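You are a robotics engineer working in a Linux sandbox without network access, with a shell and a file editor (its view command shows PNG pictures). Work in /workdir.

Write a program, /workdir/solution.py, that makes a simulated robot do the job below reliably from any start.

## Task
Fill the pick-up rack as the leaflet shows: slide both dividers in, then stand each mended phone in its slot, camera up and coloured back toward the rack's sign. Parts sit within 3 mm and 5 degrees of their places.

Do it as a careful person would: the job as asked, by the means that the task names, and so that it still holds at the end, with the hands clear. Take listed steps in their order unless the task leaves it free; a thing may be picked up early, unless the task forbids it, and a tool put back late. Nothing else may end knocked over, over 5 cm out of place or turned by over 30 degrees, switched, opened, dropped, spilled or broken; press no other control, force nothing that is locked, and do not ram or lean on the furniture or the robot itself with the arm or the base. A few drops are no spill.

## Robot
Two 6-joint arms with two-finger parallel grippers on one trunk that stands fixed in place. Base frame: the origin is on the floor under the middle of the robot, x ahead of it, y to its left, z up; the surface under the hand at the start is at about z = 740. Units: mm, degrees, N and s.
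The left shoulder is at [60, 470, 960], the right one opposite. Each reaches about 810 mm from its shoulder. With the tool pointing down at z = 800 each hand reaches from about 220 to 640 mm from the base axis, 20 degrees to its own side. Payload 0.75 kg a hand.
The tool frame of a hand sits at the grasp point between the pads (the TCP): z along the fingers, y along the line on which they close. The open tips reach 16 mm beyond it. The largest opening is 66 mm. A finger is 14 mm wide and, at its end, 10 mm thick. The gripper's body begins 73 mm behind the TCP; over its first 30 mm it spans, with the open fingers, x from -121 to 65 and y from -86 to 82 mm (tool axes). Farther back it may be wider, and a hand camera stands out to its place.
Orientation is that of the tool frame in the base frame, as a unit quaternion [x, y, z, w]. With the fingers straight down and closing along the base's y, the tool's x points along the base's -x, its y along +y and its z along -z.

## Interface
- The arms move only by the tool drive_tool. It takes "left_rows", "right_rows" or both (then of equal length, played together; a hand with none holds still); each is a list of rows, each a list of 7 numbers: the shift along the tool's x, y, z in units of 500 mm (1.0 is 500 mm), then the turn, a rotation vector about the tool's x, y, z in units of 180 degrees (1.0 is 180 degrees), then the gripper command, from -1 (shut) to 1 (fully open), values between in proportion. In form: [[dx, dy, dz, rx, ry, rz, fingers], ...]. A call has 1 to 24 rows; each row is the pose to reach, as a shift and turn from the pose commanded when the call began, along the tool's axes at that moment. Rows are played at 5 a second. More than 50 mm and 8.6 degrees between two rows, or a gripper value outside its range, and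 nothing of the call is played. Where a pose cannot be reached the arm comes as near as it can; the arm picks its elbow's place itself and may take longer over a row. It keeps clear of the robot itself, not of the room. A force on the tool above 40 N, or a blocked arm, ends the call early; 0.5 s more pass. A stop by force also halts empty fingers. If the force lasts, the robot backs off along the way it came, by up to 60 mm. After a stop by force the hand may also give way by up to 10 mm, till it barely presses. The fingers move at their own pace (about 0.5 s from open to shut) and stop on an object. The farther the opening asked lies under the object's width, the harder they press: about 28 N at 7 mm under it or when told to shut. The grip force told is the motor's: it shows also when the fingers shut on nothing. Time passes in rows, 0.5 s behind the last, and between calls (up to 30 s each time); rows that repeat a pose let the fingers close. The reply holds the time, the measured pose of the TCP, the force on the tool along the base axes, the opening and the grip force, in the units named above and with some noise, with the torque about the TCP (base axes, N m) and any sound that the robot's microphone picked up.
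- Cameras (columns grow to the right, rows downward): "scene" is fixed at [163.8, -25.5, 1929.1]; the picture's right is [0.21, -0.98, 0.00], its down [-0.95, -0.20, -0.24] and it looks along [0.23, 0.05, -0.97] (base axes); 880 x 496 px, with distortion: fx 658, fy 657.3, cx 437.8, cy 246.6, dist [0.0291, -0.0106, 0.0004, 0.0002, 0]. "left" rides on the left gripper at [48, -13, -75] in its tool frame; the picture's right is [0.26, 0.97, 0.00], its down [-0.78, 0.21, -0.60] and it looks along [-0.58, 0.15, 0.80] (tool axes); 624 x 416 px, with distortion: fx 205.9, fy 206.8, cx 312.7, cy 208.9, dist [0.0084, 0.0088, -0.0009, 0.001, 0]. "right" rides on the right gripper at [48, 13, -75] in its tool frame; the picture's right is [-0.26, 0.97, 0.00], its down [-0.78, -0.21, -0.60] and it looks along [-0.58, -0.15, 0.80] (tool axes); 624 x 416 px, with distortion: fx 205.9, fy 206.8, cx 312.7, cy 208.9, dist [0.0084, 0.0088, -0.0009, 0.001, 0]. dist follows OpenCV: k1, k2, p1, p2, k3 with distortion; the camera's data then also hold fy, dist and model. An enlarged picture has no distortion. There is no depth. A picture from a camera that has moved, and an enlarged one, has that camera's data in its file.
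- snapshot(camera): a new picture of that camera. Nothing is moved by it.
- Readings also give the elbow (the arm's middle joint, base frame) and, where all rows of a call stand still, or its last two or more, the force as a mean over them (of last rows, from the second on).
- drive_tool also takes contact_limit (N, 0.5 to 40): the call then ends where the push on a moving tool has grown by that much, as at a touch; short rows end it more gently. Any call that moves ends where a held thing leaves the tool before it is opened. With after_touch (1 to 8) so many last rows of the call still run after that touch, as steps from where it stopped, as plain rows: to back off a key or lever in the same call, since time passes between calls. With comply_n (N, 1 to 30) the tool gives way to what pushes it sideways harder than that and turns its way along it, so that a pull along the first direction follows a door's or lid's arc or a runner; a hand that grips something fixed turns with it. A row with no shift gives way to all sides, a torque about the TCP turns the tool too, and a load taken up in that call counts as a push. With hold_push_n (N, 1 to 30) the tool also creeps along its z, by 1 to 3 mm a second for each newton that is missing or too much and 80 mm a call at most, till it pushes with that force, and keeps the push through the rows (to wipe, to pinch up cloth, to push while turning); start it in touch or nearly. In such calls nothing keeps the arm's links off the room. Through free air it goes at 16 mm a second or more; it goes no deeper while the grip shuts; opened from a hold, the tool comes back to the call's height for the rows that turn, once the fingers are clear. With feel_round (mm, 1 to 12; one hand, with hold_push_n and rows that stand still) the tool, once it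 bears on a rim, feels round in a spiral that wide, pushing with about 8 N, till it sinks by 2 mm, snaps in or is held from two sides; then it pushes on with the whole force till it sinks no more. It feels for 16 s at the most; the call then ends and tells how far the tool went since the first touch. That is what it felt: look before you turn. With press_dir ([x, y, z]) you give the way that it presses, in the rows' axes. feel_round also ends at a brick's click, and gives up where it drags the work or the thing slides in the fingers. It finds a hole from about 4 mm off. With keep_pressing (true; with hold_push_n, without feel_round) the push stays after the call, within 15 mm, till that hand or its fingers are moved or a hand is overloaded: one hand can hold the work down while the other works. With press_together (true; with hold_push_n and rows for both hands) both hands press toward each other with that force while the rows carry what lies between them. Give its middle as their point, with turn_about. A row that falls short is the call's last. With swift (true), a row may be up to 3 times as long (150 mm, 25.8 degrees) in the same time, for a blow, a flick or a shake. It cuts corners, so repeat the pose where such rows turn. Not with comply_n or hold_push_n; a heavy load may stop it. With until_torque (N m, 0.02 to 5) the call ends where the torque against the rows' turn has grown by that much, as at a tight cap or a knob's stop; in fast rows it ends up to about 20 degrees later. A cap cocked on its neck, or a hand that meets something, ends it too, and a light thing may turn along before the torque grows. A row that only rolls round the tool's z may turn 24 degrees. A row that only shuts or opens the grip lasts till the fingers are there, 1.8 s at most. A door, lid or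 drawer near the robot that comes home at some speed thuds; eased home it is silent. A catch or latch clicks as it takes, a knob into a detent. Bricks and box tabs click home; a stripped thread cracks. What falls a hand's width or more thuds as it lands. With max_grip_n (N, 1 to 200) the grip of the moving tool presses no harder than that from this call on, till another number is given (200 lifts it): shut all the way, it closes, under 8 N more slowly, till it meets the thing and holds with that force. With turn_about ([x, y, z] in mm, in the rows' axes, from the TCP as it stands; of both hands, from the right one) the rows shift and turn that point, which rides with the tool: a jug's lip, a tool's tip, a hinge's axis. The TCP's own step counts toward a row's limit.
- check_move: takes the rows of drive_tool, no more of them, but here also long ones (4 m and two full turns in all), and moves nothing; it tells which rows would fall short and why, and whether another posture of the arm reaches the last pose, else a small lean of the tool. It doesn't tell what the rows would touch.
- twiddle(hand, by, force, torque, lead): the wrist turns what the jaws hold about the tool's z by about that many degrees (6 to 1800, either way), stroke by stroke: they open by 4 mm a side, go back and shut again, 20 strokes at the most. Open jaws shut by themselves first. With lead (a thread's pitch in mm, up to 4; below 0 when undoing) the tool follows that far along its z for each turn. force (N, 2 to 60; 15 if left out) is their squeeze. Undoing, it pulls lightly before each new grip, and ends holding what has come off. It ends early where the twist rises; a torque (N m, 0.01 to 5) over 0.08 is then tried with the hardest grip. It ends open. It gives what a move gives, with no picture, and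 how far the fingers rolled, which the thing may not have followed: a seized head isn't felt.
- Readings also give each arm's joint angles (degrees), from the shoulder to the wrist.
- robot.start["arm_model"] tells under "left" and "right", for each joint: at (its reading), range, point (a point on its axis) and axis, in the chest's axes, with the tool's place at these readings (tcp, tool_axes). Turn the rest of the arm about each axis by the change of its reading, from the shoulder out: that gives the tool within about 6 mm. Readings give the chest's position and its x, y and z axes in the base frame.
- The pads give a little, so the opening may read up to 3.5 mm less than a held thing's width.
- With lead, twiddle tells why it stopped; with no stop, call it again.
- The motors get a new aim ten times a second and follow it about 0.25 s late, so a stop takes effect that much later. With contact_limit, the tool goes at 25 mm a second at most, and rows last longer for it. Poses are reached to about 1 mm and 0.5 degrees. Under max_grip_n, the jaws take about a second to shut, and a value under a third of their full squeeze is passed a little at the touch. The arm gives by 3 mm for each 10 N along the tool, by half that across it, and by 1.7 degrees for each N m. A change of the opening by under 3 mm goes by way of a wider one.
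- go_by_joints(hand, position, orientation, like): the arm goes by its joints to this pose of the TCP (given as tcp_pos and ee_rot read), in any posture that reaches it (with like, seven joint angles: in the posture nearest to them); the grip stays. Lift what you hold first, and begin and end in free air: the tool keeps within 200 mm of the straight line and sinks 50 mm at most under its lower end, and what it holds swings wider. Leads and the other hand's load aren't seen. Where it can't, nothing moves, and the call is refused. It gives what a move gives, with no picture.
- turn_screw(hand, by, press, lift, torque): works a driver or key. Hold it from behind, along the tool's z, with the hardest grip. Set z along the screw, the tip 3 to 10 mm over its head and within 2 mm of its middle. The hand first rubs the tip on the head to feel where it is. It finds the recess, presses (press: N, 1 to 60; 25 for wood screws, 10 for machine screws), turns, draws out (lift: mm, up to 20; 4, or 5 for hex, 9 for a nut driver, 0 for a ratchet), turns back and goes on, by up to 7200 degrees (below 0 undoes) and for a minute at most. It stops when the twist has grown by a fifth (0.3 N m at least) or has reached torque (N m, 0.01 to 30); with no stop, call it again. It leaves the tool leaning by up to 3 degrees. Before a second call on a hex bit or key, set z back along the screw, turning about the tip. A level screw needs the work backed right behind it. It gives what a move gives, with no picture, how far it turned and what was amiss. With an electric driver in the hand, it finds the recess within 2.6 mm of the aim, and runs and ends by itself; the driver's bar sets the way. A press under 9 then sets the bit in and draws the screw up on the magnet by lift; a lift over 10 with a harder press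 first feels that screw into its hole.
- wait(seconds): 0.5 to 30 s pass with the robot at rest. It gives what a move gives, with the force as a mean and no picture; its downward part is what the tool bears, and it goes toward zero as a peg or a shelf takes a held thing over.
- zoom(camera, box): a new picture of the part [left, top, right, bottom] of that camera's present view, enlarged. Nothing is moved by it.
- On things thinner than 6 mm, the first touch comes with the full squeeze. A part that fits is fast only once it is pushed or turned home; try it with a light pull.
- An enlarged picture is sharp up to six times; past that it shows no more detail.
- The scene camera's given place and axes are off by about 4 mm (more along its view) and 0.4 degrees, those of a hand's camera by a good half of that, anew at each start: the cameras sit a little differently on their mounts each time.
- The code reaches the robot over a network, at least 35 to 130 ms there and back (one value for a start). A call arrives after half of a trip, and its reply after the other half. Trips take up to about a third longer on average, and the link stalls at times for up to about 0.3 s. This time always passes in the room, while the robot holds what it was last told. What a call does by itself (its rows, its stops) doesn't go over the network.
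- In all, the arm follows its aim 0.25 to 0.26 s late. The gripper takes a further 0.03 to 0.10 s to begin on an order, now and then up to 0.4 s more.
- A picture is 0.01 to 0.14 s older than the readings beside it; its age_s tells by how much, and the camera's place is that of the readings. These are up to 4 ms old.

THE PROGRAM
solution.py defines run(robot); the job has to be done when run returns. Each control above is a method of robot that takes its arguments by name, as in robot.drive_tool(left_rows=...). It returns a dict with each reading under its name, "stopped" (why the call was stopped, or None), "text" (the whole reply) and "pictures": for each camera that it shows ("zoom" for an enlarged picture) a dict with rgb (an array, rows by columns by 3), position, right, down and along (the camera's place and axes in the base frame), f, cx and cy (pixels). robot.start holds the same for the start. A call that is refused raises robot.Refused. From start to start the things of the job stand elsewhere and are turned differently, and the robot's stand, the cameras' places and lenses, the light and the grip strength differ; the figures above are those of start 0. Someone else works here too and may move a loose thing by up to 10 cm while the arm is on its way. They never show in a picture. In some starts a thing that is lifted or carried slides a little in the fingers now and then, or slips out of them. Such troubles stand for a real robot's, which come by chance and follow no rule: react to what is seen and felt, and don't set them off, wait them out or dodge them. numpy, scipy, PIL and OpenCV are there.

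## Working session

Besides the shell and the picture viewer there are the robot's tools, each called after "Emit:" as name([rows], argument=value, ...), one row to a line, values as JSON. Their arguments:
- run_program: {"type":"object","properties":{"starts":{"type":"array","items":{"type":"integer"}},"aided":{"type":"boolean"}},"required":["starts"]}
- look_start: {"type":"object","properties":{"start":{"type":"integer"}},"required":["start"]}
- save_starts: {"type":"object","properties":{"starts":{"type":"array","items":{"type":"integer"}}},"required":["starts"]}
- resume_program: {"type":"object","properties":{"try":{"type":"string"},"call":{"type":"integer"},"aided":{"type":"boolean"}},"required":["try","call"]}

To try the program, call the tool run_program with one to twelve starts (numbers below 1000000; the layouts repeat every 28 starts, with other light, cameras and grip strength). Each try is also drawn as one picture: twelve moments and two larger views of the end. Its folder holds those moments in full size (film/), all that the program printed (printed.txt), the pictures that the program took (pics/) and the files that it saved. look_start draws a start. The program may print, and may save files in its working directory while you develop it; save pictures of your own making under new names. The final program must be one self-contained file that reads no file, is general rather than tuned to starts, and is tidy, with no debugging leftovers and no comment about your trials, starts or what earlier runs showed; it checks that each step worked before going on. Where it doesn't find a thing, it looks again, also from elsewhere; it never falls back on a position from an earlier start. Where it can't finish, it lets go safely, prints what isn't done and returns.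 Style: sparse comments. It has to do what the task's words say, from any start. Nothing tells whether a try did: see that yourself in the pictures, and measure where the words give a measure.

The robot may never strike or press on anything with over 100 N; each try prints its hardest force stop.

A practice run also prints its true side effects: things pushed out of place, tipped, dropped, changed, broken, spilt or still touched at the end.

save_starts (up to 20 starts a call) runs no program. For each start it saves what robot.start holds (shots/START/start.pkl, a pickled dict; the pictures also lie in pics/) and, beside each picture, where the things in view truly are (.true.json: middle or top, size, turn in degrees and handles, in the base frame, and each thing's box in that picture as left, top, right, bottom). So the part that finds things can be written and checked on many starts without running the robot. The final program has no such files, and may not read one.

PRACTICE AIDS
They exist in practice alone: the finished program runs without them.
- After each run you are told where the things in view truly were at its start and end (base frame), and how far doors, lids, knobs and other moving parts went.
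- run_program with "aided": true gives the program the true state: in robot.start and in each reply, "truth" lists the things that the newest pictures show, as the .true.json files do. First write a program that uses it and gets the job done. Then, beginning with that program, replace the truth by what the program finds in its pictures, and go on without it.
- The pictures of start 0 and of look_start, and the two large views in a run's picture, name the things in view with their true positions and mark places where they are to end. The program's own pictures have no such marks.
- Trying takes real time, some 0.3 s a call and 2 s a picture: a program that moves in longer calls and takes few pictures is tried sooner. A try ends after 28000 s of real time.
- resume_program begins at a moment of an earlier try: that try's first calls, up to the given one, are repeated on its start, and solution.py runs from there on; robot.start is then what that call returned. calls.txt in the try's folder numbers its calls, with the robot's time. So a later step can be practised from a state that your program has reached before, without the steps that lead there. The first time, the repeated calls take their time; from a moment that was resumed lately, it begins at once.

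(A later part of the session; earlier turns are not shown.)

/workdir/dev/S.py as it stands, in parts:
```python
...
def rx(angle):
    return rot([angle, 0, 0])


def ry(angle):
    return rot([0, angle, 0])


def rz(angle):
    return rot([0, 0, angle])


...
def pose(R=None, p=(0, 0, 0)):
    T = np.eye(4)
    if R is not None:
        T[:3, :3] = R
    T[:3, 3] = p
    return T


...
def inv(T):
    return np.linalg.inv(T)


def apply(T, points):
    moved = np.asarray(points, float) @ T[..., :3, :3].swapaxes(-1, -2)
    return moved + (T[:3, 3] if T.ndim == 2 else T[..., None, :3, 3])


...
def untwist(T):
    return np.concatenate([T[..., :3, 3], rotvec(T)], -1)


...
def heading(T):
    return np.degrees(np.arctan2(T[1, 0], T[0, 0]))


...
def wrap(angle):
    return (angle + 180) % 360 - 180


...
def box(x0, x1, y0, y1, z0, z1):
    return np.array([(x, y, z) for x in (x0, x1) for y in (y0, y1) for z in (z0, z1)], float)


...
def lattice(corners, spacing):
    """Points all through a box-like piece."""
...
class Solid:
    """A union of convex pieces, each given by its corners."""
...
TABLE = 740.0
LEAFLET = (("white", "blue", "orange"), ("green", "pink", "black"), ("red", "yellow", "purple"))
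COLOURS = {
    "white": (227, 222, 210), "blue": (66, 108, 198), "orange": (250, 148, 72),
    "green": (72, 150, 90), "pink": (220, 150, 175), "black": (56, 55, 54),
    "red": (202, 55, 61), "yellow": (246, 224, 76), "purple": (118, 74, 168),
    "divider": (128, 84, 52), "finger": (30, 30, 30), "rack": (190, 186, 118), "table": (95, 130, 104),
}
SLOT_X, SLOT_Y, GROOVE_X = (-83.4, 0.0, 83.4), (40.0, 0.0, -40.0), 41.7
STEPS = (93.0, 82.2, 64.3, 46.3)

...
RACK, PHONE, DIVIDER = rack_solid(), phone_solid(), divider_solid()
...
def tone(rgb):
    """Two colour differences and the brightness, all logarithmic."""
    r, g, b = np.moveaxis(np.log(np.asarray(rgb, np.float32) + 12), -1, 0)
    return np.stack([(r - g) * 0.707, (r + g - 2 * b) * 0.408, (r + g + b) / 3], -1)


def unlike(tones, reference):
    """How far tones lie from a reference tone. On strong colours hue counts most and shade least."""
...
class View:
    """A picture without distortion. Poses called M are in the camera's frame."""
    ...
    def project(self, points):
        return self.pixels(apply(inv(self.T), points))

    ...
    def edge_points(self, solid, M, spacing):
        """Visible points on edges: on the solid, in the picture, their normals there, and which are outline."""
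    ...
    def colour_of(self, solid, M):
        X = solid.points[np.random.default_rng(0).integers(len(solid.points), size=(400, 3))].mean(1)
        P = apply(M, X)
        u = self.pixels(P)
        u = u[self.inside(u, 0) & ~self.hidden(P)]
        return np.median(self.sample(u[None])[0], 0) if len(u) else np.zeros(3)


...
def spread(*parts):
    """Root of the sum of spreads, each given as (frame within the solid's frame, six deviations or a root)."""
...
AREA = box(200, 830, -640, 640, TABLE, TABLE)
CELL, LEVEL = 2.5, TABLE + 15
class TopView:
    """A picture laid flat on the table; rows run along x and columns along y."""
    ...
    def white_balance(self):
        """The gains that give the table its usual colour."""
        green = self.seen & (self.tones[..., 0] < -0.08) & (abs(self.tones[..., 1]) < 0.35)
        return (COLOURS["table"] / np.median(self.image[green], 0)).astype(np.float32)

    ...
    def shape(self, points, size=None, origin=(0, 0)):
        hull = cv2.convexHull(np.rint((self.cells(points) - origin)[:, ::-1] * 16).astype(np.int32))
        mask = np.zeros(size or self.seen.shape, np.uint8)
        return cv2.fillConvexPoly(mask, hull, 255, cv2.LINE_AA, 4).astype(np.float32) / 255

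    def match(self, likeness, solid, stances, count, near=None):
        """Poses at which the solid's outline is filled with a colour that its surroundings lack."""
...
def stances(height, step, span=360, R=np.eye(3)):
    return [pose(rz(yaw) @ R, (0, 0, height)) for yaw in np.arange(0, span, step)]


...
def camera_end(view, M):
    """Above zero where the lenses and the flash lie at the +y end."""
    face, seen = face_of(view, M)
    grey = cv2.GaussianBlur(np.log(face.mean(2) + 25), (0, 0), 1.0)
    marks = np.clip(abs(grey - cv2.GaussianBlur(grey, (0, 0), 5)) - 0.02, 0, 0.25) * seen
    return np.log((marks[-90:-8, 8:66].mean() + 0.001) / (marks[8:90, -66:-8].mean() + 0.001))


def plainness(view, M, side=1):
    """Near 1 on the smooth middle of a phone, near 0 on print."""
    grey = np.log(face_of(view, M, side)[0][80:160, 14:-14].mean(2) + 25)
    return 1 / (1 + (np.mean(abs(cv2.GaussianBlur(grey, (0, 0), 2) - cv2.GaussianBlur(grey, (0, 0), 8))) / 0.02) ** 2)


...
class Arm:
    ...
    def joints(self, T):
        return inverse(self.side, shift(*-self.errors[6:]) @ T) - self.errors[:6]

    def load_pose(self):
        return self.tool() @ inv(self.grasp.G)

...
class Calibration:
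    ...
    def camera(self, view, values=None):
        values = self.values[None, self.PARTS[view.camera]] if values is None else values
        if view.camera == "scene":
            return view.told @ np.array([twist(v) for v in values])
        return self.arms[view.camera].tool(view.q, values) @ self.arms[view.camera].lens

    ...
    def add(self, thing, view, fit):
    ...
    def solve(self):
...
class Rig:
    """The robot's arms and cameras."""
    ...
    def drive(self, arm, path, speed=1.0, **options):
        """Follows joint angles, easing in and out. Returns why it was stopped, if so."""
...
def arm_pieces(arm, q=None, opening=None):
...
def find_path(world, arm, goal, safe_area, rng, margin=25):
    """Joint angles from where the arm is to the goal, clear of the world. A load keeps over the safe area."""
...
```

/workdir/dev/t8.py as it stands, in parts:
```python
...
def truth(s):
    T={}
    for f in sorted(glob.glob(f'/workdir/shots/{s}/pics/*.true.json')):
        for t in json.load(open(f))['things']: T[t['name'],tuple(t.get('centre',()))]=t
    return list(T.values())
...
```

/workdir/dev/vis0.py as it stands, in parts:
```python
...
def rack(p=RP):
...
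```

View /workdir/pics/a.png

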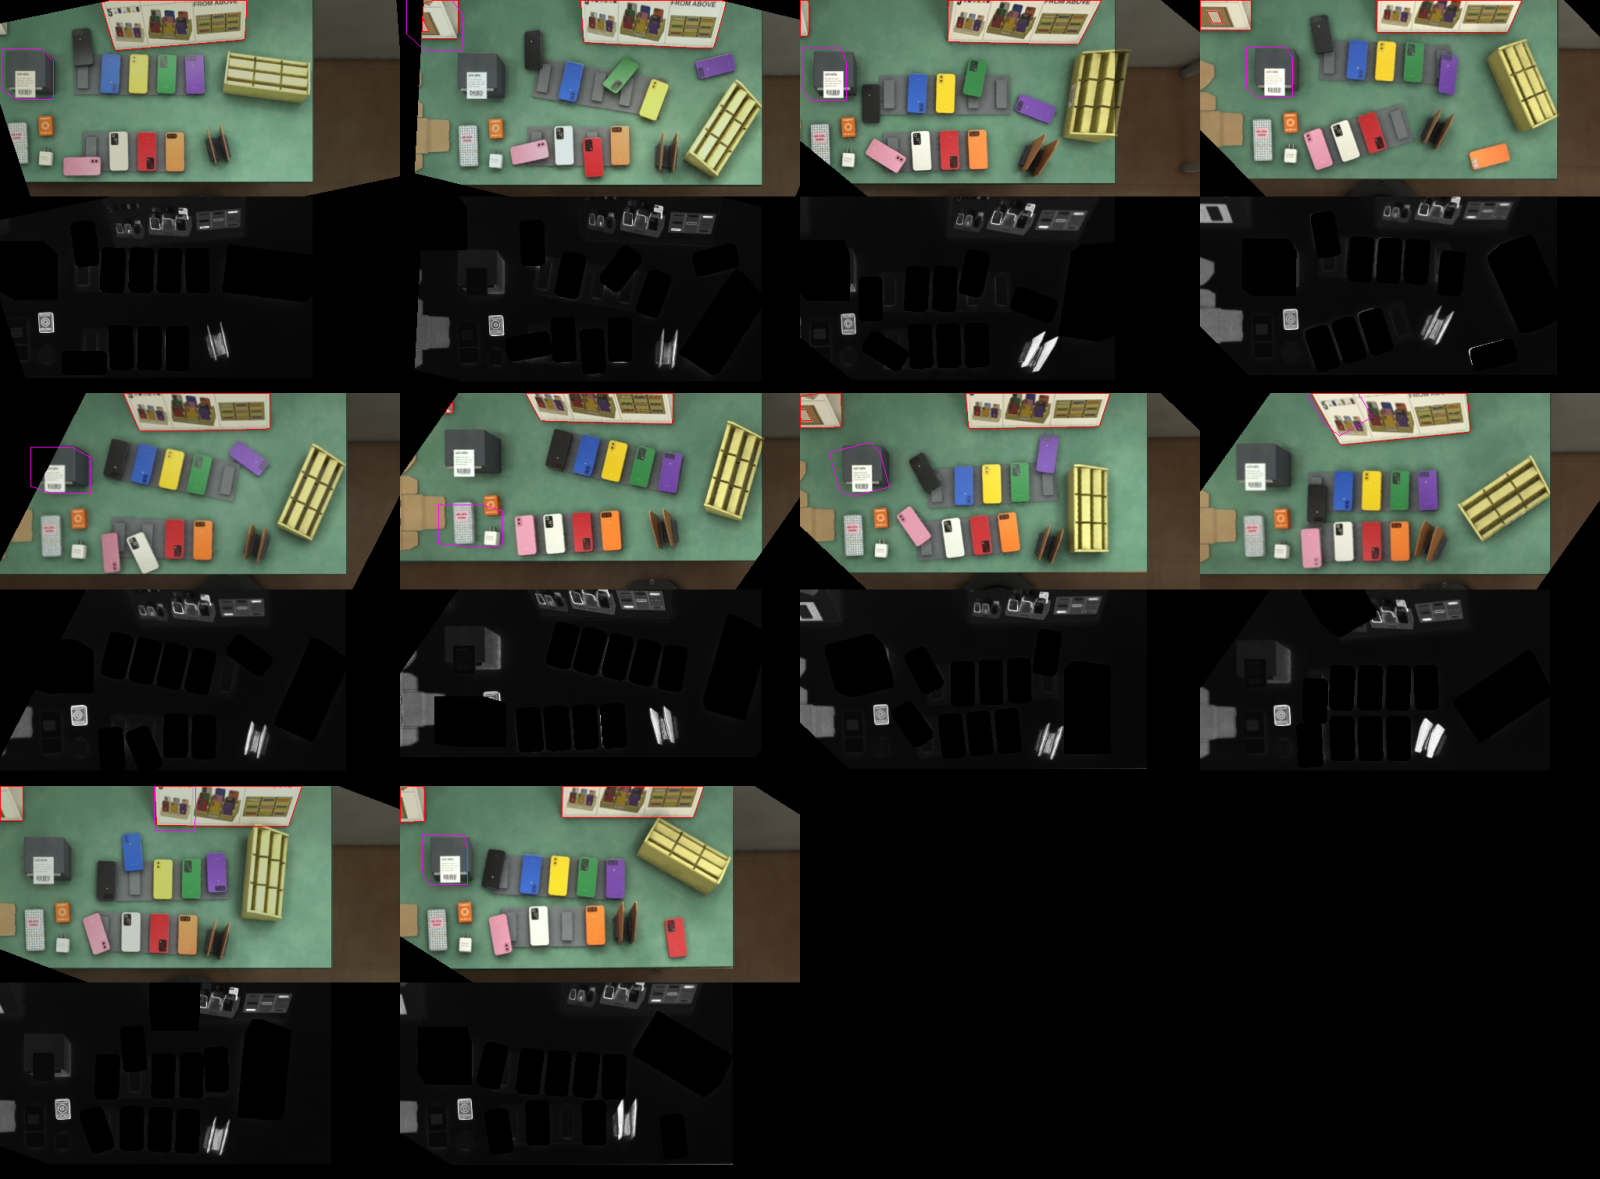

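```bash
cd /workdir/dev; sed -i 's/"divider": (128, 84, 52), "finger": (30, 30, 30), "rack": (190, 186, 118), "table": (95, 130, 104),/"divider": (128, 84, 52), "finger": (30, 30, 30), "rack": (190, 186, 118), "table": (95, 130, 104),\n    "printer": (64, 71, 72),/' p2_things.py
sed -i 's/^STEPS = (93.0, 82.2, 64.3, 46.3)/STEPS, SLOT_FLOORS, GROOVE_FLOOR = (93.0, 82.2, 64.3, 46.3), (42.0, 24.0, 6.0), 4.0/' p2_things.py
cat > p8_bench.py <<'E'


# ---------------------------------------------------------------- what stands where

PRINTER = Solid([box(-55, 55, -60, 60, 0, 85)])
PLATFORM = box(-300, 215, -750, 750, 0, 850)
ROUGH, FAIR, FINE = np.array([[4, 4, 5, 7, 7, 4], [2, 2, 5, 6, 6, 1.5], [1, 1, 1, 1.5, 1.5, 0.7]], float)


class Thing:
    def __init__(self, name, solid, colour, place=None):
        self.name, self.solid, self.colour, self.place = name, solid, colour, place
        self.pose = self.doubt = self.mark = self.sighting = None
        self.placed = False
        self.block = box(*np.c_[solid.points.min(0), solid.points.max(0)].ravel())
        self.hull_points = lattice(self.block, 20)
        if solid is not PHONE:
            self.block = solid.points[ConvexHull(solid.points).vertices]

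    def expect(self, T, doubt=FINE):
        self.pose, self.doubt, self.mark, self.sighting = T, doubt, None, None

    def points(self):
        return apply(self.pose, self.block)


class Bench:
    def __init__(self, rig):
        self.rig, self.calibration = rig, rig.calibration
        self.rack = Thing("rack", RACK, "rack")
        self.dividers = [Thing(f"{which} divider", DIVIDER, "divider") for which in ("first", "second")]
        self.rows = [[Thing(f"{colour} phone", PHONE, colour, pose(rx(90), (x, y, floor + 62.5)))
                      for colour, x in zip(colours, SLOT_X)] for colours, y, floor in zip(LEAFLET, SLOT_Y, SLOT_FLOORS)]
        self.phones = sum(self.rows, [])
        self.things = [self.rack] + self.phones + self.dividers
        self.fixtures, self.edge = [], AREA[0, :2]

    def resting(self, *but):
        loads = [arm.load for arm in self.rig.arms.values()]
        return [t for t in self.things if t.pose is not None and t not in but and t not in loads]

    def world(self, arms=(), but=(), floor=TABLE + 40):
        """Everything in the way, these arms included. The floor covers small clutter."""
        pieces = [box(200, 1100, -900, 1200, 0, floor), PLATFORM] + self.fixtures
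        pieces += [p for p in (t.points() for t in self.resting(*but)) if p[:, 2].max() > floor]
        for arm in arms:
            pieces += arm_pieces(arm)
            if arm.load and arm.load not in but:
                pieces.append(apply(arm.load_pose(), arm.load.block))
        return Solid(pieces)

    def zoom(self, camera, points, margin=12):
        """An enlarged picture in which the arms are known to hide things."""
        view = self.rig.zoom(camera, points, margin)
        for arm in self.rig.arms.values():
            if arm.load:
                arm.load.pose = arm.load_pose()
            if arm.side != camera:
                view.blockers.append((Solid(arm_pieces(arm)), inv(view.T)))
        return view

    def fit(self, thing, view, T, root):
        M, own = inv(view.T) @ T, view.blockers
        u = view.project(apply(T, thing.block))
        view.blockers = list(own)
        for other in self.things:
            if other is not thing and other.pose is not None:
                v = view.project(other.points())
                if (v.max(0) > u.min(0)).all() and (v.min(0) < u.max(0)).all():
                    view.blockers.append((other.solid, inv(view.T) @ other.pose))
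        if thing.solid is RACK:
            widest = 2.5 * np.linalg.norm(root[:3]) / np.linalg.norm(M[:3, 3]) * 57
            fit = fit_rack(view, M, root, min(widest, 9) if widest > 2.5 or view.camera == "scene" else 0)
            colour = 1.0
        else:
            fit = fit_outline(view, thing.solid, M, root, COLOURS[thing.colour])
            colour = unlike(tone(view.colour_of(thing.solid, fit.M)), tone(COLOURS[thing.colour]))
        view.blockers = own
        return fit._replace(quality=fit.quality / max(1, colour / 2.2))

    def measure(self, thing, view):
        """Fits a thing at rest near where it is believed to be."""
        root = spread((np.eye(4), thing.doubt), (inv(thing.pose) @ view.T, self.calibration.doubt(view)))
        return self.fit(thing, view, thing.pose, root)

    def note(self, thing, view, fit):
        """Takes a sighting into the calibration and brings all poses up to date."""
        self.calibration.add(thing, view, fit)
        self.calibration.solve()
        thing.sighting = thing.mark.sightings[-1]
        if view.camera != "scene" or thing.solid is RACK:
            thing.doubt = FINE * (0.4 if thing.solid is RACK else 1)
        view.T = self.calibration.camera(view)[0]
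        for each in self.resting():
            if each.placed:
                each.pose = self.rack.pose @ each.seat
            elif each.sighting:
                each.pose = self.calibration.camera(each.sighting[0])[0] @ each.sighting[1]

    def free(self, top, thing=None):
        """Where on the table no other known thing shows."""
        taken = np.zeros(top.seen.shape, np.float32)
        for points in self.fixtures + [t.points() for t in self.resting(thing)]:
            taken += top.shape(points)
        return (cv2.dilate(taken, np.ones((3, 3))) == 0) & top.seen

    def on_table(self, top, margin=0):
        return (top.points[..., :2] > self.edge - margin).all(2)

    def survey_table(self, top):
        """Finds the table's edges and the leaflets that lean at its back."""
        green = top.likeness("table") > 0.4
        self.edge = top.points[np.argmax(green.sum(1) > 60), np.argmax(green.sum(0) > 25), :2]
        paper = (top.likeness("white") > 0.3) & self.on_table(top, -10) & self.free(top)
        count, labels = cv2.connectedComponents(paper.astype(np.uint8))
        for P in (top.points[labels == k, :2] for k in range(1, count)):
            if P[:, 0].max() > 760 and np.ptp(P[:, 1]) > 140:
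                P = P[P[:, 0] < P[:, 0].min() + 90]
                P = np.c_[P[ConvexHull(P).vertices], np.full(len(ConvexHull(P).vertices), TABLE)]
                self.fixtures.append(np.vstack([P, P + [110, 0, 280], P + [250, 0, 0]]))

    def survey_printer(self, top):
        likeness = np.maximum(top.likeness("printer"), 0.5 * top.likeness("white")) * self.free(top)
        score, T = top.match(likeness * self.on_table(top), PRINTER, stances(TABLE, 15, 180), 1)[0]
        if score > 0.22:
            self.fixtures.append(apply(T, PRINTER.points * 1.12))

    def find(self, thing, top):
        """Searches the table for a thing and checks the likely places in enlarged pictures."""
        height, span = {RACK: (TABLE, 180), PHONE: (LEVEL, 180), DIVIDER: (TABLE + 4, 360)}[thing.solid]
        thing.expect(None)
        likeness = top.likeness(thing.colour) * self.free(top) * self.on_table(top, 60 * (thing.solid is RACK) + 15)
        if thing.solid is DIVIDER:
            likeness = cv2.dilate(likeness, np.ones((3, 3)))
        best = 0.5, None, None
        for score, T in top.match(likeness, thing.solid, stances(height, 8, span), 4):
            if score < 0.05 or best[0] > 0.72:
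                break
            view = self.zoom(top.view.camera, apply(T, thing.block), 10)
            close = TopView(view)
            T = close.match(close.likeness(thing.colour) * self.free(close), thing.solid,
                            [pose(rz(a) @ T[:3, :3], (0, 0, height)) for a in range(-12, 13, 3)], 1, T[:2, 3])[0][1]
            doubt = ROUGH * ([1] * 6 if thing.solid is PHONE else [1, 1, 1, 0.1, 0.2, 0.6])
            for flip in (0,) if thing.solid is PHONE else (0, 180):
                fit = self.fit(thing, view, T @ pose(rz(flip)), np.diag(doubt))
                merit = fit.quality * (plainness(view, fit.M) ** 0.5 if thing.solid is PHONE else 1)
                best = max(best, (merit, view, fit), key=lambda b: b[0])
        _, view, fit = best
        if view is None:
            return False
        if thing.solid is PHONE and camera_end(view, fit.M) < 0:
            fit = self.fit(thing, view, view.T @ fit.M @ pose(rz(180)), np.diag(FINE))
        thing.expect(view.T @ fit.M, FAIR if thing.solid is PHONE else np.array([3, 5, 3, 1, 2, 1.5]))
        self.note(thing, view, fit)
        return True

    def overview(self):
        return TopView(self.zoom("scene", AREA, 0))

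    def survey(self):
        view = self.zoom("scene", AREA, 0)
        self.rig.gain = TopView(view).white_balance()
        view.image *= self.rig.gain
        top = TopView(view)
        self.find(self.rack, top)
        self.survey_table(top)
        for thing in self.phones + self.dividers:
            self.find(thing, top)
        self.survey_printer(top)
E
cat > dbg.py <<'E'


# ================================================================ development only
import pickle, time, sys, traceback
np.set_printoptions(suppress=True, linewidth=200, precision=1)
DBG = SimpleNamespace(truth={}, log=[], n=0, calls=0, robot=None, t0=time.time(), last=None, save=True)
def _truth(thing, T=None):
    T = thing.pose if T is None else T
    if thing.solid is RACK: t = DBG.truth.get('pick-up rack'); z = 740
    elif thing.solid is PHONE: t = DBG.truth.get(thing.colour + ' mended phone'); z = t and t[0]['centre'][2]
    else: t = DBG.truth.get('rack divider')
    if not t or T is None: return ''
    mid = apply(T, [0, 0, 48.5 if thing.solid is RACK else 52 if thing.solid is DIVIDER else 0])
    t = min(t, key=lambda a: np.linalg.norm(mid - a['centre']))
    return 'err %s yaw %.1f (tilt %.0f/%.0f)' % (mid - t['centre'], wrap(heading(T) - t['yaw']), np.degrees(np.arccos(min(1, abs(T[2, 2])))), t['tilt'])
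class Spy:
    def __init__(s, r): s.r = r; s.start = r.start; s.Refused = r.Refused; s.take(r.start)
    def take(s, reply):
        new = {}
        for t in reply.get('truth') or []: new.setdefault(t['name'], []).append(t)
        DBG.truth.update(new)
        if 'right_tcp_pos' in reply: DBG.last = reply
        return reply
    def __getattr__(s, name):
        def call(**k):
            DBG.calls += 1
            r = s.take(getattr(s.r, name)(**k))
            if r.get('stopped'): print('  STOPPED', DBG.calls, r['stopped'])
            if name == 'drive_tool':
                DBG.log.append(dict(call=DBG.calls, args=k, reply={a: b for a, b in r.items() if a != 'pictures'}))
                if 'ound' in r['text'] or 'short' in r['text']: print('  TEXT', DBG.calls, [l for l in r['text'].split('\n') if 'ound' in l or 'short' in l])
            return r
        return call
def _draw(view, items, name):
    im = np.ascontiguousarray(np.clip(view.image[:, :, ::-1], 0, 255).astype(np.uint8))
    for solid, M, col in items:
        for p in view.edge_points(solid, M, 6)[1]: cv2.circle(im, tuple((p * 8).astype(int).tolist()), 7, col, -1, cv2.LINE_AA, 3)
    cv2.imwrite(name, im, [cv2.IMWRITE_JPEG_QUALITY, 88])
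def _wrapfit(f, rack):
    def g(view, *a):
        fit = f(view, *a); solid, guess = (RACK, a[0]) if rack else a[:2]
        DBG.n += 1
        DBG.fit = 'f%03d' % DBG.n
        if DBG.save:
            _draw(view, [(solid, guess, (255, 0, 0)), (solid, fit.M, (0, 0, 255))], 'f%03d_c%03d.jpg' % (DBG.n, DBG.calls))
        kind = 'R' if rack else 'P' if solid is PHONE else 'D' if solid is DIVIDER else solid.corners
        DBG.log.append(dict(call=DBG.calls, n=DBG.n, kind=kind, args=a if rack else a[1:], fit=tuple(fit), T=view.T, told=view.told, q=view.q, camera=view.camera,
                            gain=view.gain, f=view.f, c=view.c, blockers=[('R' if s is RACK else s.corners, M) for s, M in view.blockers]))
        return fit
    return g
fit_outline, fit_rack = _wrapfit(fit_outline, False), _wrapfit(fit_rack, True)
_vi = View.__init__
def _vinit(s, picture, gain=np.float32(1)): _vi(s, picture, gain); s.gain = gain
View.__init__ = _vinit
_fit = Bench.fit
def _bfit(s, thing, view, T, root):
    fit = _fit(s, thing, view, T, root)
    x = ' plain %.2f end %.2f' % (plainness(view, fit.M), camera_end(view, fit.M)) if thing.solid is PHONE and not thing.placed and thing not in [a.load for a in s.rig.arms.values()] else ''
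    col = '' if thing.solid is RACK else ' col %.1f' % unlike(tone(view.colour_of(thing.solid, fit.M)), tone(COLOURS[thing.colour]))
    print('  %s c%d %s %s q %.2f%s%s d %s %s' % (DBG.fit, DBG.calls, view.camera, thing.name, fit.quality, col, x, untwist(inv(T) @ view.T @ fit.M), _truth(thing, view.T @ fit.M)))
    return fit
Bench.fit = _bfit
_run = run if 'run' in globals() else None
def run(robot):
    try: (experiment if 'experiment' in globals() else _run)(Spy(robot))
    except Exception: traceback.print_exc(file=sys.stdout)
    finally:
        print('calls', DBG.calls, 'real', round(time.time() - DBG.t0), 'sim', DBG.last['t'])
        pickle.dump(DBG.log, open('log.pkl', 'wb'))
E
cat > x1.py <<'E'
def experiment(robot):
    rig=Rig(robot); b=Bench(rig); rng=np.random.default_rng(0)
    for arm,s in ((rig.right,-1),(rig.left,1)):
        other=[a for a in rig.arms.values() if a is not arm]
        goal=arm.joints(pose(rz(45*s)@ry(180),[290,700*s,1030]))
        path=find_path(b.world(other,floor=860),arm,goal,None,rng)
        print(arm.side,path.round(0),rig.drive(arm,path),'err',arm.q-goal)
    b.survey()
    print('edge',b.edge,[(f.min(0),f.max(0)) for f in b.fixtures])
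    for t in b.things: print(t.name,_truth(t) if t.pose is not None else 'MISSING')
E
cat > mk.sh <<'E'
cd /workdir/dev; cat p[0-9]_*.py > S.py
if [ -n "$1" ]; then cat S.py dbg.py $( [ "$1" != job ] && echo $1 ) > ../solution.py; fi
E
sh mk.sh x1.py; python3 -c "import sys; sys.path.insert(0,'..'); import solution"
```

```text
(no output)
```

Emit:
run_program(starts=[0,7], aided=true)

```text
start 0: the program ran to its end; ended at 22 s after 22 calls; force stops 0; side effects: none; picture: runs/007_start0/film.png
truly, at the start (base frame, mm): pick-up rack middle [576.0, -218.0, 788.0], turned 83.0 degrees; rack divider middle [350.0, -47.0, 796.0], turned -76.0 degrees; rack divider middle [360.0, -85.0, 796.0], turned -76.0 degrees; white mended phone middle [344.0, 251.0, 755.0], turned -89.0 degrees; blue mended phone middle [592.0, 277.0, 755.0], turned 87.0 degrees; orange mended phone middle [341.0, 71.0, 755.0], turned -90.0 degrees; green mended phone middle [591.0, 97.0, 755.0], turned -92.0 degrees; pink mended phone middle [295.0, 369.0, 754.0], turned 180.0 degrees; black mended phone middle [679.0, 368.0, 751.0], turned -83.0 degrees; red mended phone middle [342.0, 161.0, 755.0], turned 90.0 degrees; yellow mended phone middle [592.0, 187.0, 755.0], turned -92.0 degrees; purple mended phone middle [591.0, 7.0, 755.0], turned -88.0 degrees; mailer right front ear middle [317.0, 755.0, 741.0], turned to -0.0 degrees (shut 90.0, open 0.0); mailer right wall top middle [405.0, 708.0, 741.0], turned to 0.0 degrees (shut 90.0, open 0.0); mailer right outer wall middle [405.0, 744.0, 741.0], turned to -0.0 degrees (shut 90.0, open 0.0); mailer right inner wall middle [405.0, 673.0, 741.0], turned to 0.0 degrees (shut 90.0, open 0.0)
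truly, at the end (base frame, mm): pick-up rack middle [576.0, -218.0, 788.0], turned 83.0 degrees; rack divider middle [350.0, -47.0, 796.0], turned -76.0 degrees; rack divider middle [360.0, -85.0, 796.0], turned -76.0 degrees; white mended phone middle [344.0, 251.0, 755.0], turned -89.0 degrees; blue mended phone middle [592.0, 277.0, 755.0], turned 87.0 degrees; orange mended phone middle [341.0, 71.0, 755.0], turned -90.0 degrees; green mended phone middle [591.0, 97.0, 755.0], turned -92.0 degrees; pink mended phone middle [295.0, 369.0, 754.0], turned 180.0 degrees; black mended phone middle [679.0, 368.0, 751.0], turned -83.0 degrees; red mended phone middle [342.0, 161.0, 755.0], turned 90.0 degrees; yellow mended phone middle [592.0, 187.0, 755.0], turned -92.0 degrees; purple mended phone middle [591.0, 7.0, 755.0], turned -88.0 degrees; mailer right front ear middle [317.0, 755.0, 741.0], turned to -0.0 degrees (shut 90.0, open 0.0); mailer right wall top middle [405.0, 708.0, 741.0], turned to 0.0 degrees (shut 90.0, open 0.0); mailer right inner wall middle [405.0, 673.0, 741.0], turned to 0.0 degrees (shut 90.0, open 0.0); mailer right outer wall middle [405.0, 744.0, 741.0], turned to -0.0 degrees (shut 90.0, open 0.0)
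truly, parts that move: mailer right front ear turns from 90 (shut) to 0 (open) degrees: -0 at the start, -0 to -0 on the way, -0 at the end; mailer right wall top turns from 90 (shut) to 0 (open) degrees: 0 at the start, 0 to 0 on the way, 0 at the end; mailer right outer wall turns from 90 (shut) to 0 (open) degrees: -0 at the start, -0 to -0 on the way, -0 at the end; mailer right inner wall turns from 90 (shut) to 0 (open) degrees: 0 at the start, 0 to 0 on the way, 0 at the end
/0)
  f020 c16 scene yellow phone q 0.92 col 1.0 plain 1.00 end 2.64 d [-0.1  0.1 -0.3  0.   0.1  0. ] err [ 5.2  2.5 -8.8] yaw -0.2 (tilt 0/0)
  f021 c17 scene purple phone q 0.88 col 0.5 plain 0.99 end -2.00 d [  0.9  -4.4 -10.8   0.6   0.4   0.8] err [  5.9   1.5 -10.8] yaw 179.8 (tilt 1/0)
  f022 c17 scene purple phone q 0.88 col 0.8 plain 0.99 end 2.00 d [-0.   0.2 -0.5  0.1  0.1 -0. ] err [  6.    1.5 -11.2] yaw -0.2 (tilt 1/0)
  f023 c18 scene first divider q 0.23 col 0.9 d [ 1.9  0.  -0.9 -0.   0.  -1.1] err [ 142.4 -293.1   -0.9] yaw 165.9 (tilt 0/2)
  f024 c18 scene first divider q 0.21 col 0.8 d [-2.4  3.9  0.9  0.1 -0.  -1. ] err [ 146.3 -292.5    0.9] yaw -14.0 (tilt 0/2)
  f025 c19 scene first divider q 0.82 col 0.5 d [-5.4 -0.9  0.3  0.   4.9  1.5] err [ 6.  -0.8  0.1] yaw 178.5 (tilt 5/2)
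  f026 c19 scene first divider q 0.73 col 0.5 d [ 1.3 -2.1  3.2  0.  -2.4  3.2] err [2.7 0.4 3.2] yaw 0.2 (tilt 2/2)
  f027 c20 scene second divider q 0.23 col 0.9 d [ 1.9  0.  -0.9 -0.   0.  -1.1] err [ 142.4 -293.1   -0.9] yaw 165.9 (tilt 0/2)
  f028 c20 scene second divider q 0.21 col 0.8 d [-2.4  3.9  0.9  0.1 -0.  -1. ] err [ 146.3 -292.5    0.9] yaw -14.0 (tilt 0/2)
  f029 c21 scene second divider q 0.22 col 1.0 d [-2.  -0.  -0.9  0.  -0.  -2. ] err [  64.9 -293.    -0.9] yaw -14.0 (tilt 0/2)
  f030 c21 scene second divider q 0.23 col 1.0 d [ 2.   0.  -0.9 -0.   0.  -2. ] err [  64.9 -293.    -0.9] yaw 166.0 (tilt 0/2)
  f031 c22 scene second divider q 0.88 col 0.5 d [-3.2 -1.2  0.7  0.2  3.  -0.4] err [9.  1.9 0.7] yaw 179.7 (tilt 3/2)
  f032 c22 scene second divider q 0.87 col 0.5 d [ 1.2 -4.2  1.6  0.1 -1.8  0.5] err [3.2 1.4 1.6] yaw 0.5 (tilt 2/2)
edge [ 245.  -362.5] [(array([ 667.5, -147.5,  740. ]), array([1005.,  295., 1020.])), (array([512.8, 465.9, 740. ]), array([647.2, 589.1, 835.2]))]
rack err [ 2.9  1.2 -0.5] yaw -0.5 (tilt 0/0)
white phone err [ 3.5  2.3 -8.3] yaw 0.3 (tilt 1/0)
blue phone err [  7.2   4.1 -12.9] yaw -0.3 (tilt 1/0)
orange phone err [ 3.6  0.9 -4.9] yaw 0.4 (tilt 3/0)
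green phone err [  9.7   3.6 -20.1] yaw -0.2 (tilt 1/0)
pink phone err [ 3.5  2.2 -6.6] yaw -0.3 (tilt 9/9)
black phone err [ 5.6  2.8 -7.1] yaw -0.1 (tilt 7/6)
red phone err [ 4.1  0.9 -3.8] yaw 0.5 (tilt 10/0)
yellow phone err [ 5.2  2.5 -8.8] yaw -0.2 (tilt 0/0)
purple phone err [  6.    1.5 -11.2] yaw -0.2 (tilt 1/0)
first divider err [ 6.  -0.8  0.1] yaw 178.5 (tilt 5/2)
second divider err [9.  1.9 0.7] yaw 179.7 (tilt 3/2)
calls 22 real 41 sim 6.2

start 7: the program ran to its end; ended at 21 s after 18 calls; force stops 0; side effects: none; picture: runs/007_start7/film.png
truly, at the start (base frame, mm): pick-up rack middle [530.0, -202.0, 788.0], turned -5.0 degrees; rack divider middle [333.0, -33.0, 796.0], turned -102.0 degrees; rack divider middle [325.0, -72.0, 796.0], turned -102.0 degrees; white mended phone middle [361.0, 217.0, 755.0], turned -91.0 degrees; blue mended phone middle [617.0, 212.0, 751.0], turned -85.0 degrees; orange mended phone middle [352.0, 38.0, 755.0], turned -92.0 degrees; green mended phone middle [530.0, 26.0, 755.0], turned -91.0 degrees; pink mended phone middle [356.0, 328.0, 755.0], turned 109.0 degrees; black mended phone middle [526.0, 295.0, 755.0], turned 88.0 degrees; red mended phone middle [357.0, 127.0, 755.0], turned 88.0 degrees; yellow mended phone middle [528.0, 116.0, 755.0], turned -91.0 degrees; purple mended phone middle [549.0, -54.0, 755.0], turned 92.0 degrees; short phone mat middle [359.0, 172.0, 745.0], turned -93.0 degrees; divider stand middle [329.0, -54.0, 752.0], turned -102.0 degrees; long phone mat middle [528.0, 116.0, 745.0], turned -89.0 degrees; boxed cable middle [425.0, 435.0, 748.0], turned -87.0 degrees
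truly, at the end (base frame, mm): pick-up rack middle [530.0, -202.0, 788.0], turned -5.0 degrees; rack divider middle [333.0, -33.0, 796.0], turned -102.0 degrees; rack divider middle [325.0, -72.0, 796.0], turned -102.0 degrees; white mended phone middle [361.0, 217.0, 755.0], turned -91.0 degrees; blue mended phone middle [617.0, 212.0, 751.0], turned -85.0 degrees; orange mended phone middle [352.0, 38.0, 755.0], turned -92.0 degrees; green mended phone middle [530.0, 26.0, 755.0], turned -91.0 degrees; pink mended phone middle [356.0, 328.0, 755.0], turned 109.0 degrees; black mended phone middle [526.0, 295.0, 755.0], turned 88.0 degrees; red mended phone middle [357.0, 127.0, 755.0], turned 88.0 degrees; yellow mended phone middle [528.0, 116.0, 755.0], turned -91.0 degrees; purple mended phone middle [549.0, -54.0, 755.0], turned 92.0 degrees; mailer right front ear middle [317.0, 705.0, 741.0], turned to -0.0 degrees (shut 90.0, open 0.0); mailer right outer wall middle [405.0, 694.0, 741.0], turned to -0.0 degrees (shut 90.0, open 0.0); mailer right wall top middle [405.0, 658.0, 741.0], turned to 0.0 degrees (shut 90.0, open 0.0); mailer front wall middle [316.0, 825.0, 741.0], turned to 0.0 degrees (shut 90.0, open 0.0)
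truly, parts that move: mailer right front ear turns from 90 (shut) to 0 (open) degrees: -0 at the start, -0 to -0 on the way, -0 at the end; mailer right outer wall turns from 90 (shut) to 0 (open) degrees: -0 at the start, -0 to -0 on the way, -0 at the end; mailer right wall top turns from 90 (shut) to 0 (open) degrees: 0 at the start, 0 to 0 on the way, 0 at the end; mailer front wall turns from 90 (shut) to 0 (open) degrees: 0 at the start, 0 to 0 on the way, 0 at the end
0 end 3.82 d [ 0.   0.  -0.1  0.  -0.5 -0. ] err [-3.8  2.2 -4.4] yaw 0.1 (tilt 2/0)
  f012 c11 scene green phone q 0.90 col 0.2 plain 0.97 end -2.47 d [ 0.9  0.5 -5.9 -0.1  0.8  0.9] err [-3.   2.4 -5.9] yaw 179.9 (tilt 1/0)
  f013 c11 scene green phone q 0.90 col 0.2 plain 0.99 end 2.46 d [ 0.   0.1 -0.2  0.  -0.  -0. ] err [-2.9  2.4 -6.1] yaw -0.1 (tilt 1/0)
  f014 c12 scene pink phone q 0.89 col 0.5 plain 0.99 end 3.23 d [ 2.7 -2.2 -8.2  3.7 11.4  1.6] err [-4.7  5.2 -8.2] yaw 0.0 (tilt 12/12)
  f015 c13 scene black phone q 0.74 col 0.4 plain 0.99 end 2.29 d [ 2.4 -0.6 -0.8 -5.8  2.1 -1.4] err [-7.9  4.9 -0.8] yaw -1.5 (tilt 6/0)
  f016 c14 scene red phone q 0.93 col 0.3 plain 0.99 end 3.57 d [ 1.  -0.4 -6.4  1.  -1.7  0.2] err [-4.1  4.  -6.4] yaw 0.1 (tilt 2/0)
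  f017 c15 scene yellow phone q 0.93 col 0.7 plain 1.00 end -3.24 d [-0.8 -1.9 -2.3  0.5 -0.1  0.9] err [-3.6  3.1 -2.3] yaw 179.9 (tilt 0/0)
  f018 c15 scene yellow phone q 0.93 col 0.7 plain 1.00 end 3.24 d [-0.   0.  -0.1  0.  -0.  -0. ] err [-3.6  3.1 -2.4] yaw -0.1 (tilt 0/0)
  f019 c16 scene purple phone q 0.87 col 0.3 plain 0.99 end 3.00 d [ -0.8  -3.7 -12.6  -1.1   3.    1.1] err [ -0.3   0.8 -12.6] yaw 0.0 (tilt 3/0)
  f020 c17 scene first divider q 0.62 col 0.3 d [-0.5 -4.1  3.1 -0.2  1.9 -1.2] err [3.6 0.8 3. ] yaw 177.8 (tilt 2/2)
  f021 c17 scene first divider q 0.79 col 0.3 d [ 0.9 -4.5  1.7  0.2 -2.1  1.5] err [-4.8  2.5  1.7] yaw 0.5 (tilt 2/2)
  f022 c18 scene second divider q 0.82 col 0.3 d [-7.1 -1.2  0.6  0.   6.7  0.5] err [-1.6 -1.8  0.2] yaw 177.5 (tilt 7/2)
  f023 c18 scene second divider q 0.72 col 0.8 d [ 0.7 -2.5  2.7  0.1 -2.8  3.2] err [-4.5  1.9  2.6] yaw 0.2 (tilt 3/2)
edge [ 245.  -422.5] [(array([ 700., -315.,  740.]), array([1037.5,  140. , 1020. ])), (array([525.9, 430.3, 740. ]), array([649.1, 564.7, 835.2]))]
rack err [-3.9  3.4  3.9] yaw 0.1 (tilt 0/0)
white phone err [-4.3  4.2 -2.1] yaw 0.6 (tilt 3/0)
blue phone err [ -1.2   5.4 -10.1] yaw 0.6 (tilt 6/6)
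orange phone err [-3.8  2.2 -4.4] yaw 0.1 (tilt 2/0)
green phone err [-2.9  2.4 -6.1] yaw -0.1 (tilt 1/0)
pink phone err [-4.7  5.2 -8.2] yaw 0.0 (tilt 12/12)
black phone err [-7.9  4.9 -0.8] yaw -1.5 (tilt 6/0)
red phone err [-4.1  4.  -6.4] yaw 0.1 (tilt 2/0)
yellow phone err [-3.6  3.1 -2.4] yaw -0.1 (tilt 0/0)
purple phone err [ -0.3   0.8 -12.6] yaw 0.0 (tilt 3/0)
first divider err [-4.8  2.5  1.7] yaw 0.5 (tilt 2/2)
second divider err [-1.6 -1.8  0.2] yaw 177.5 (tilt 7/2)
calls 18 real 36 sim 7.9
```

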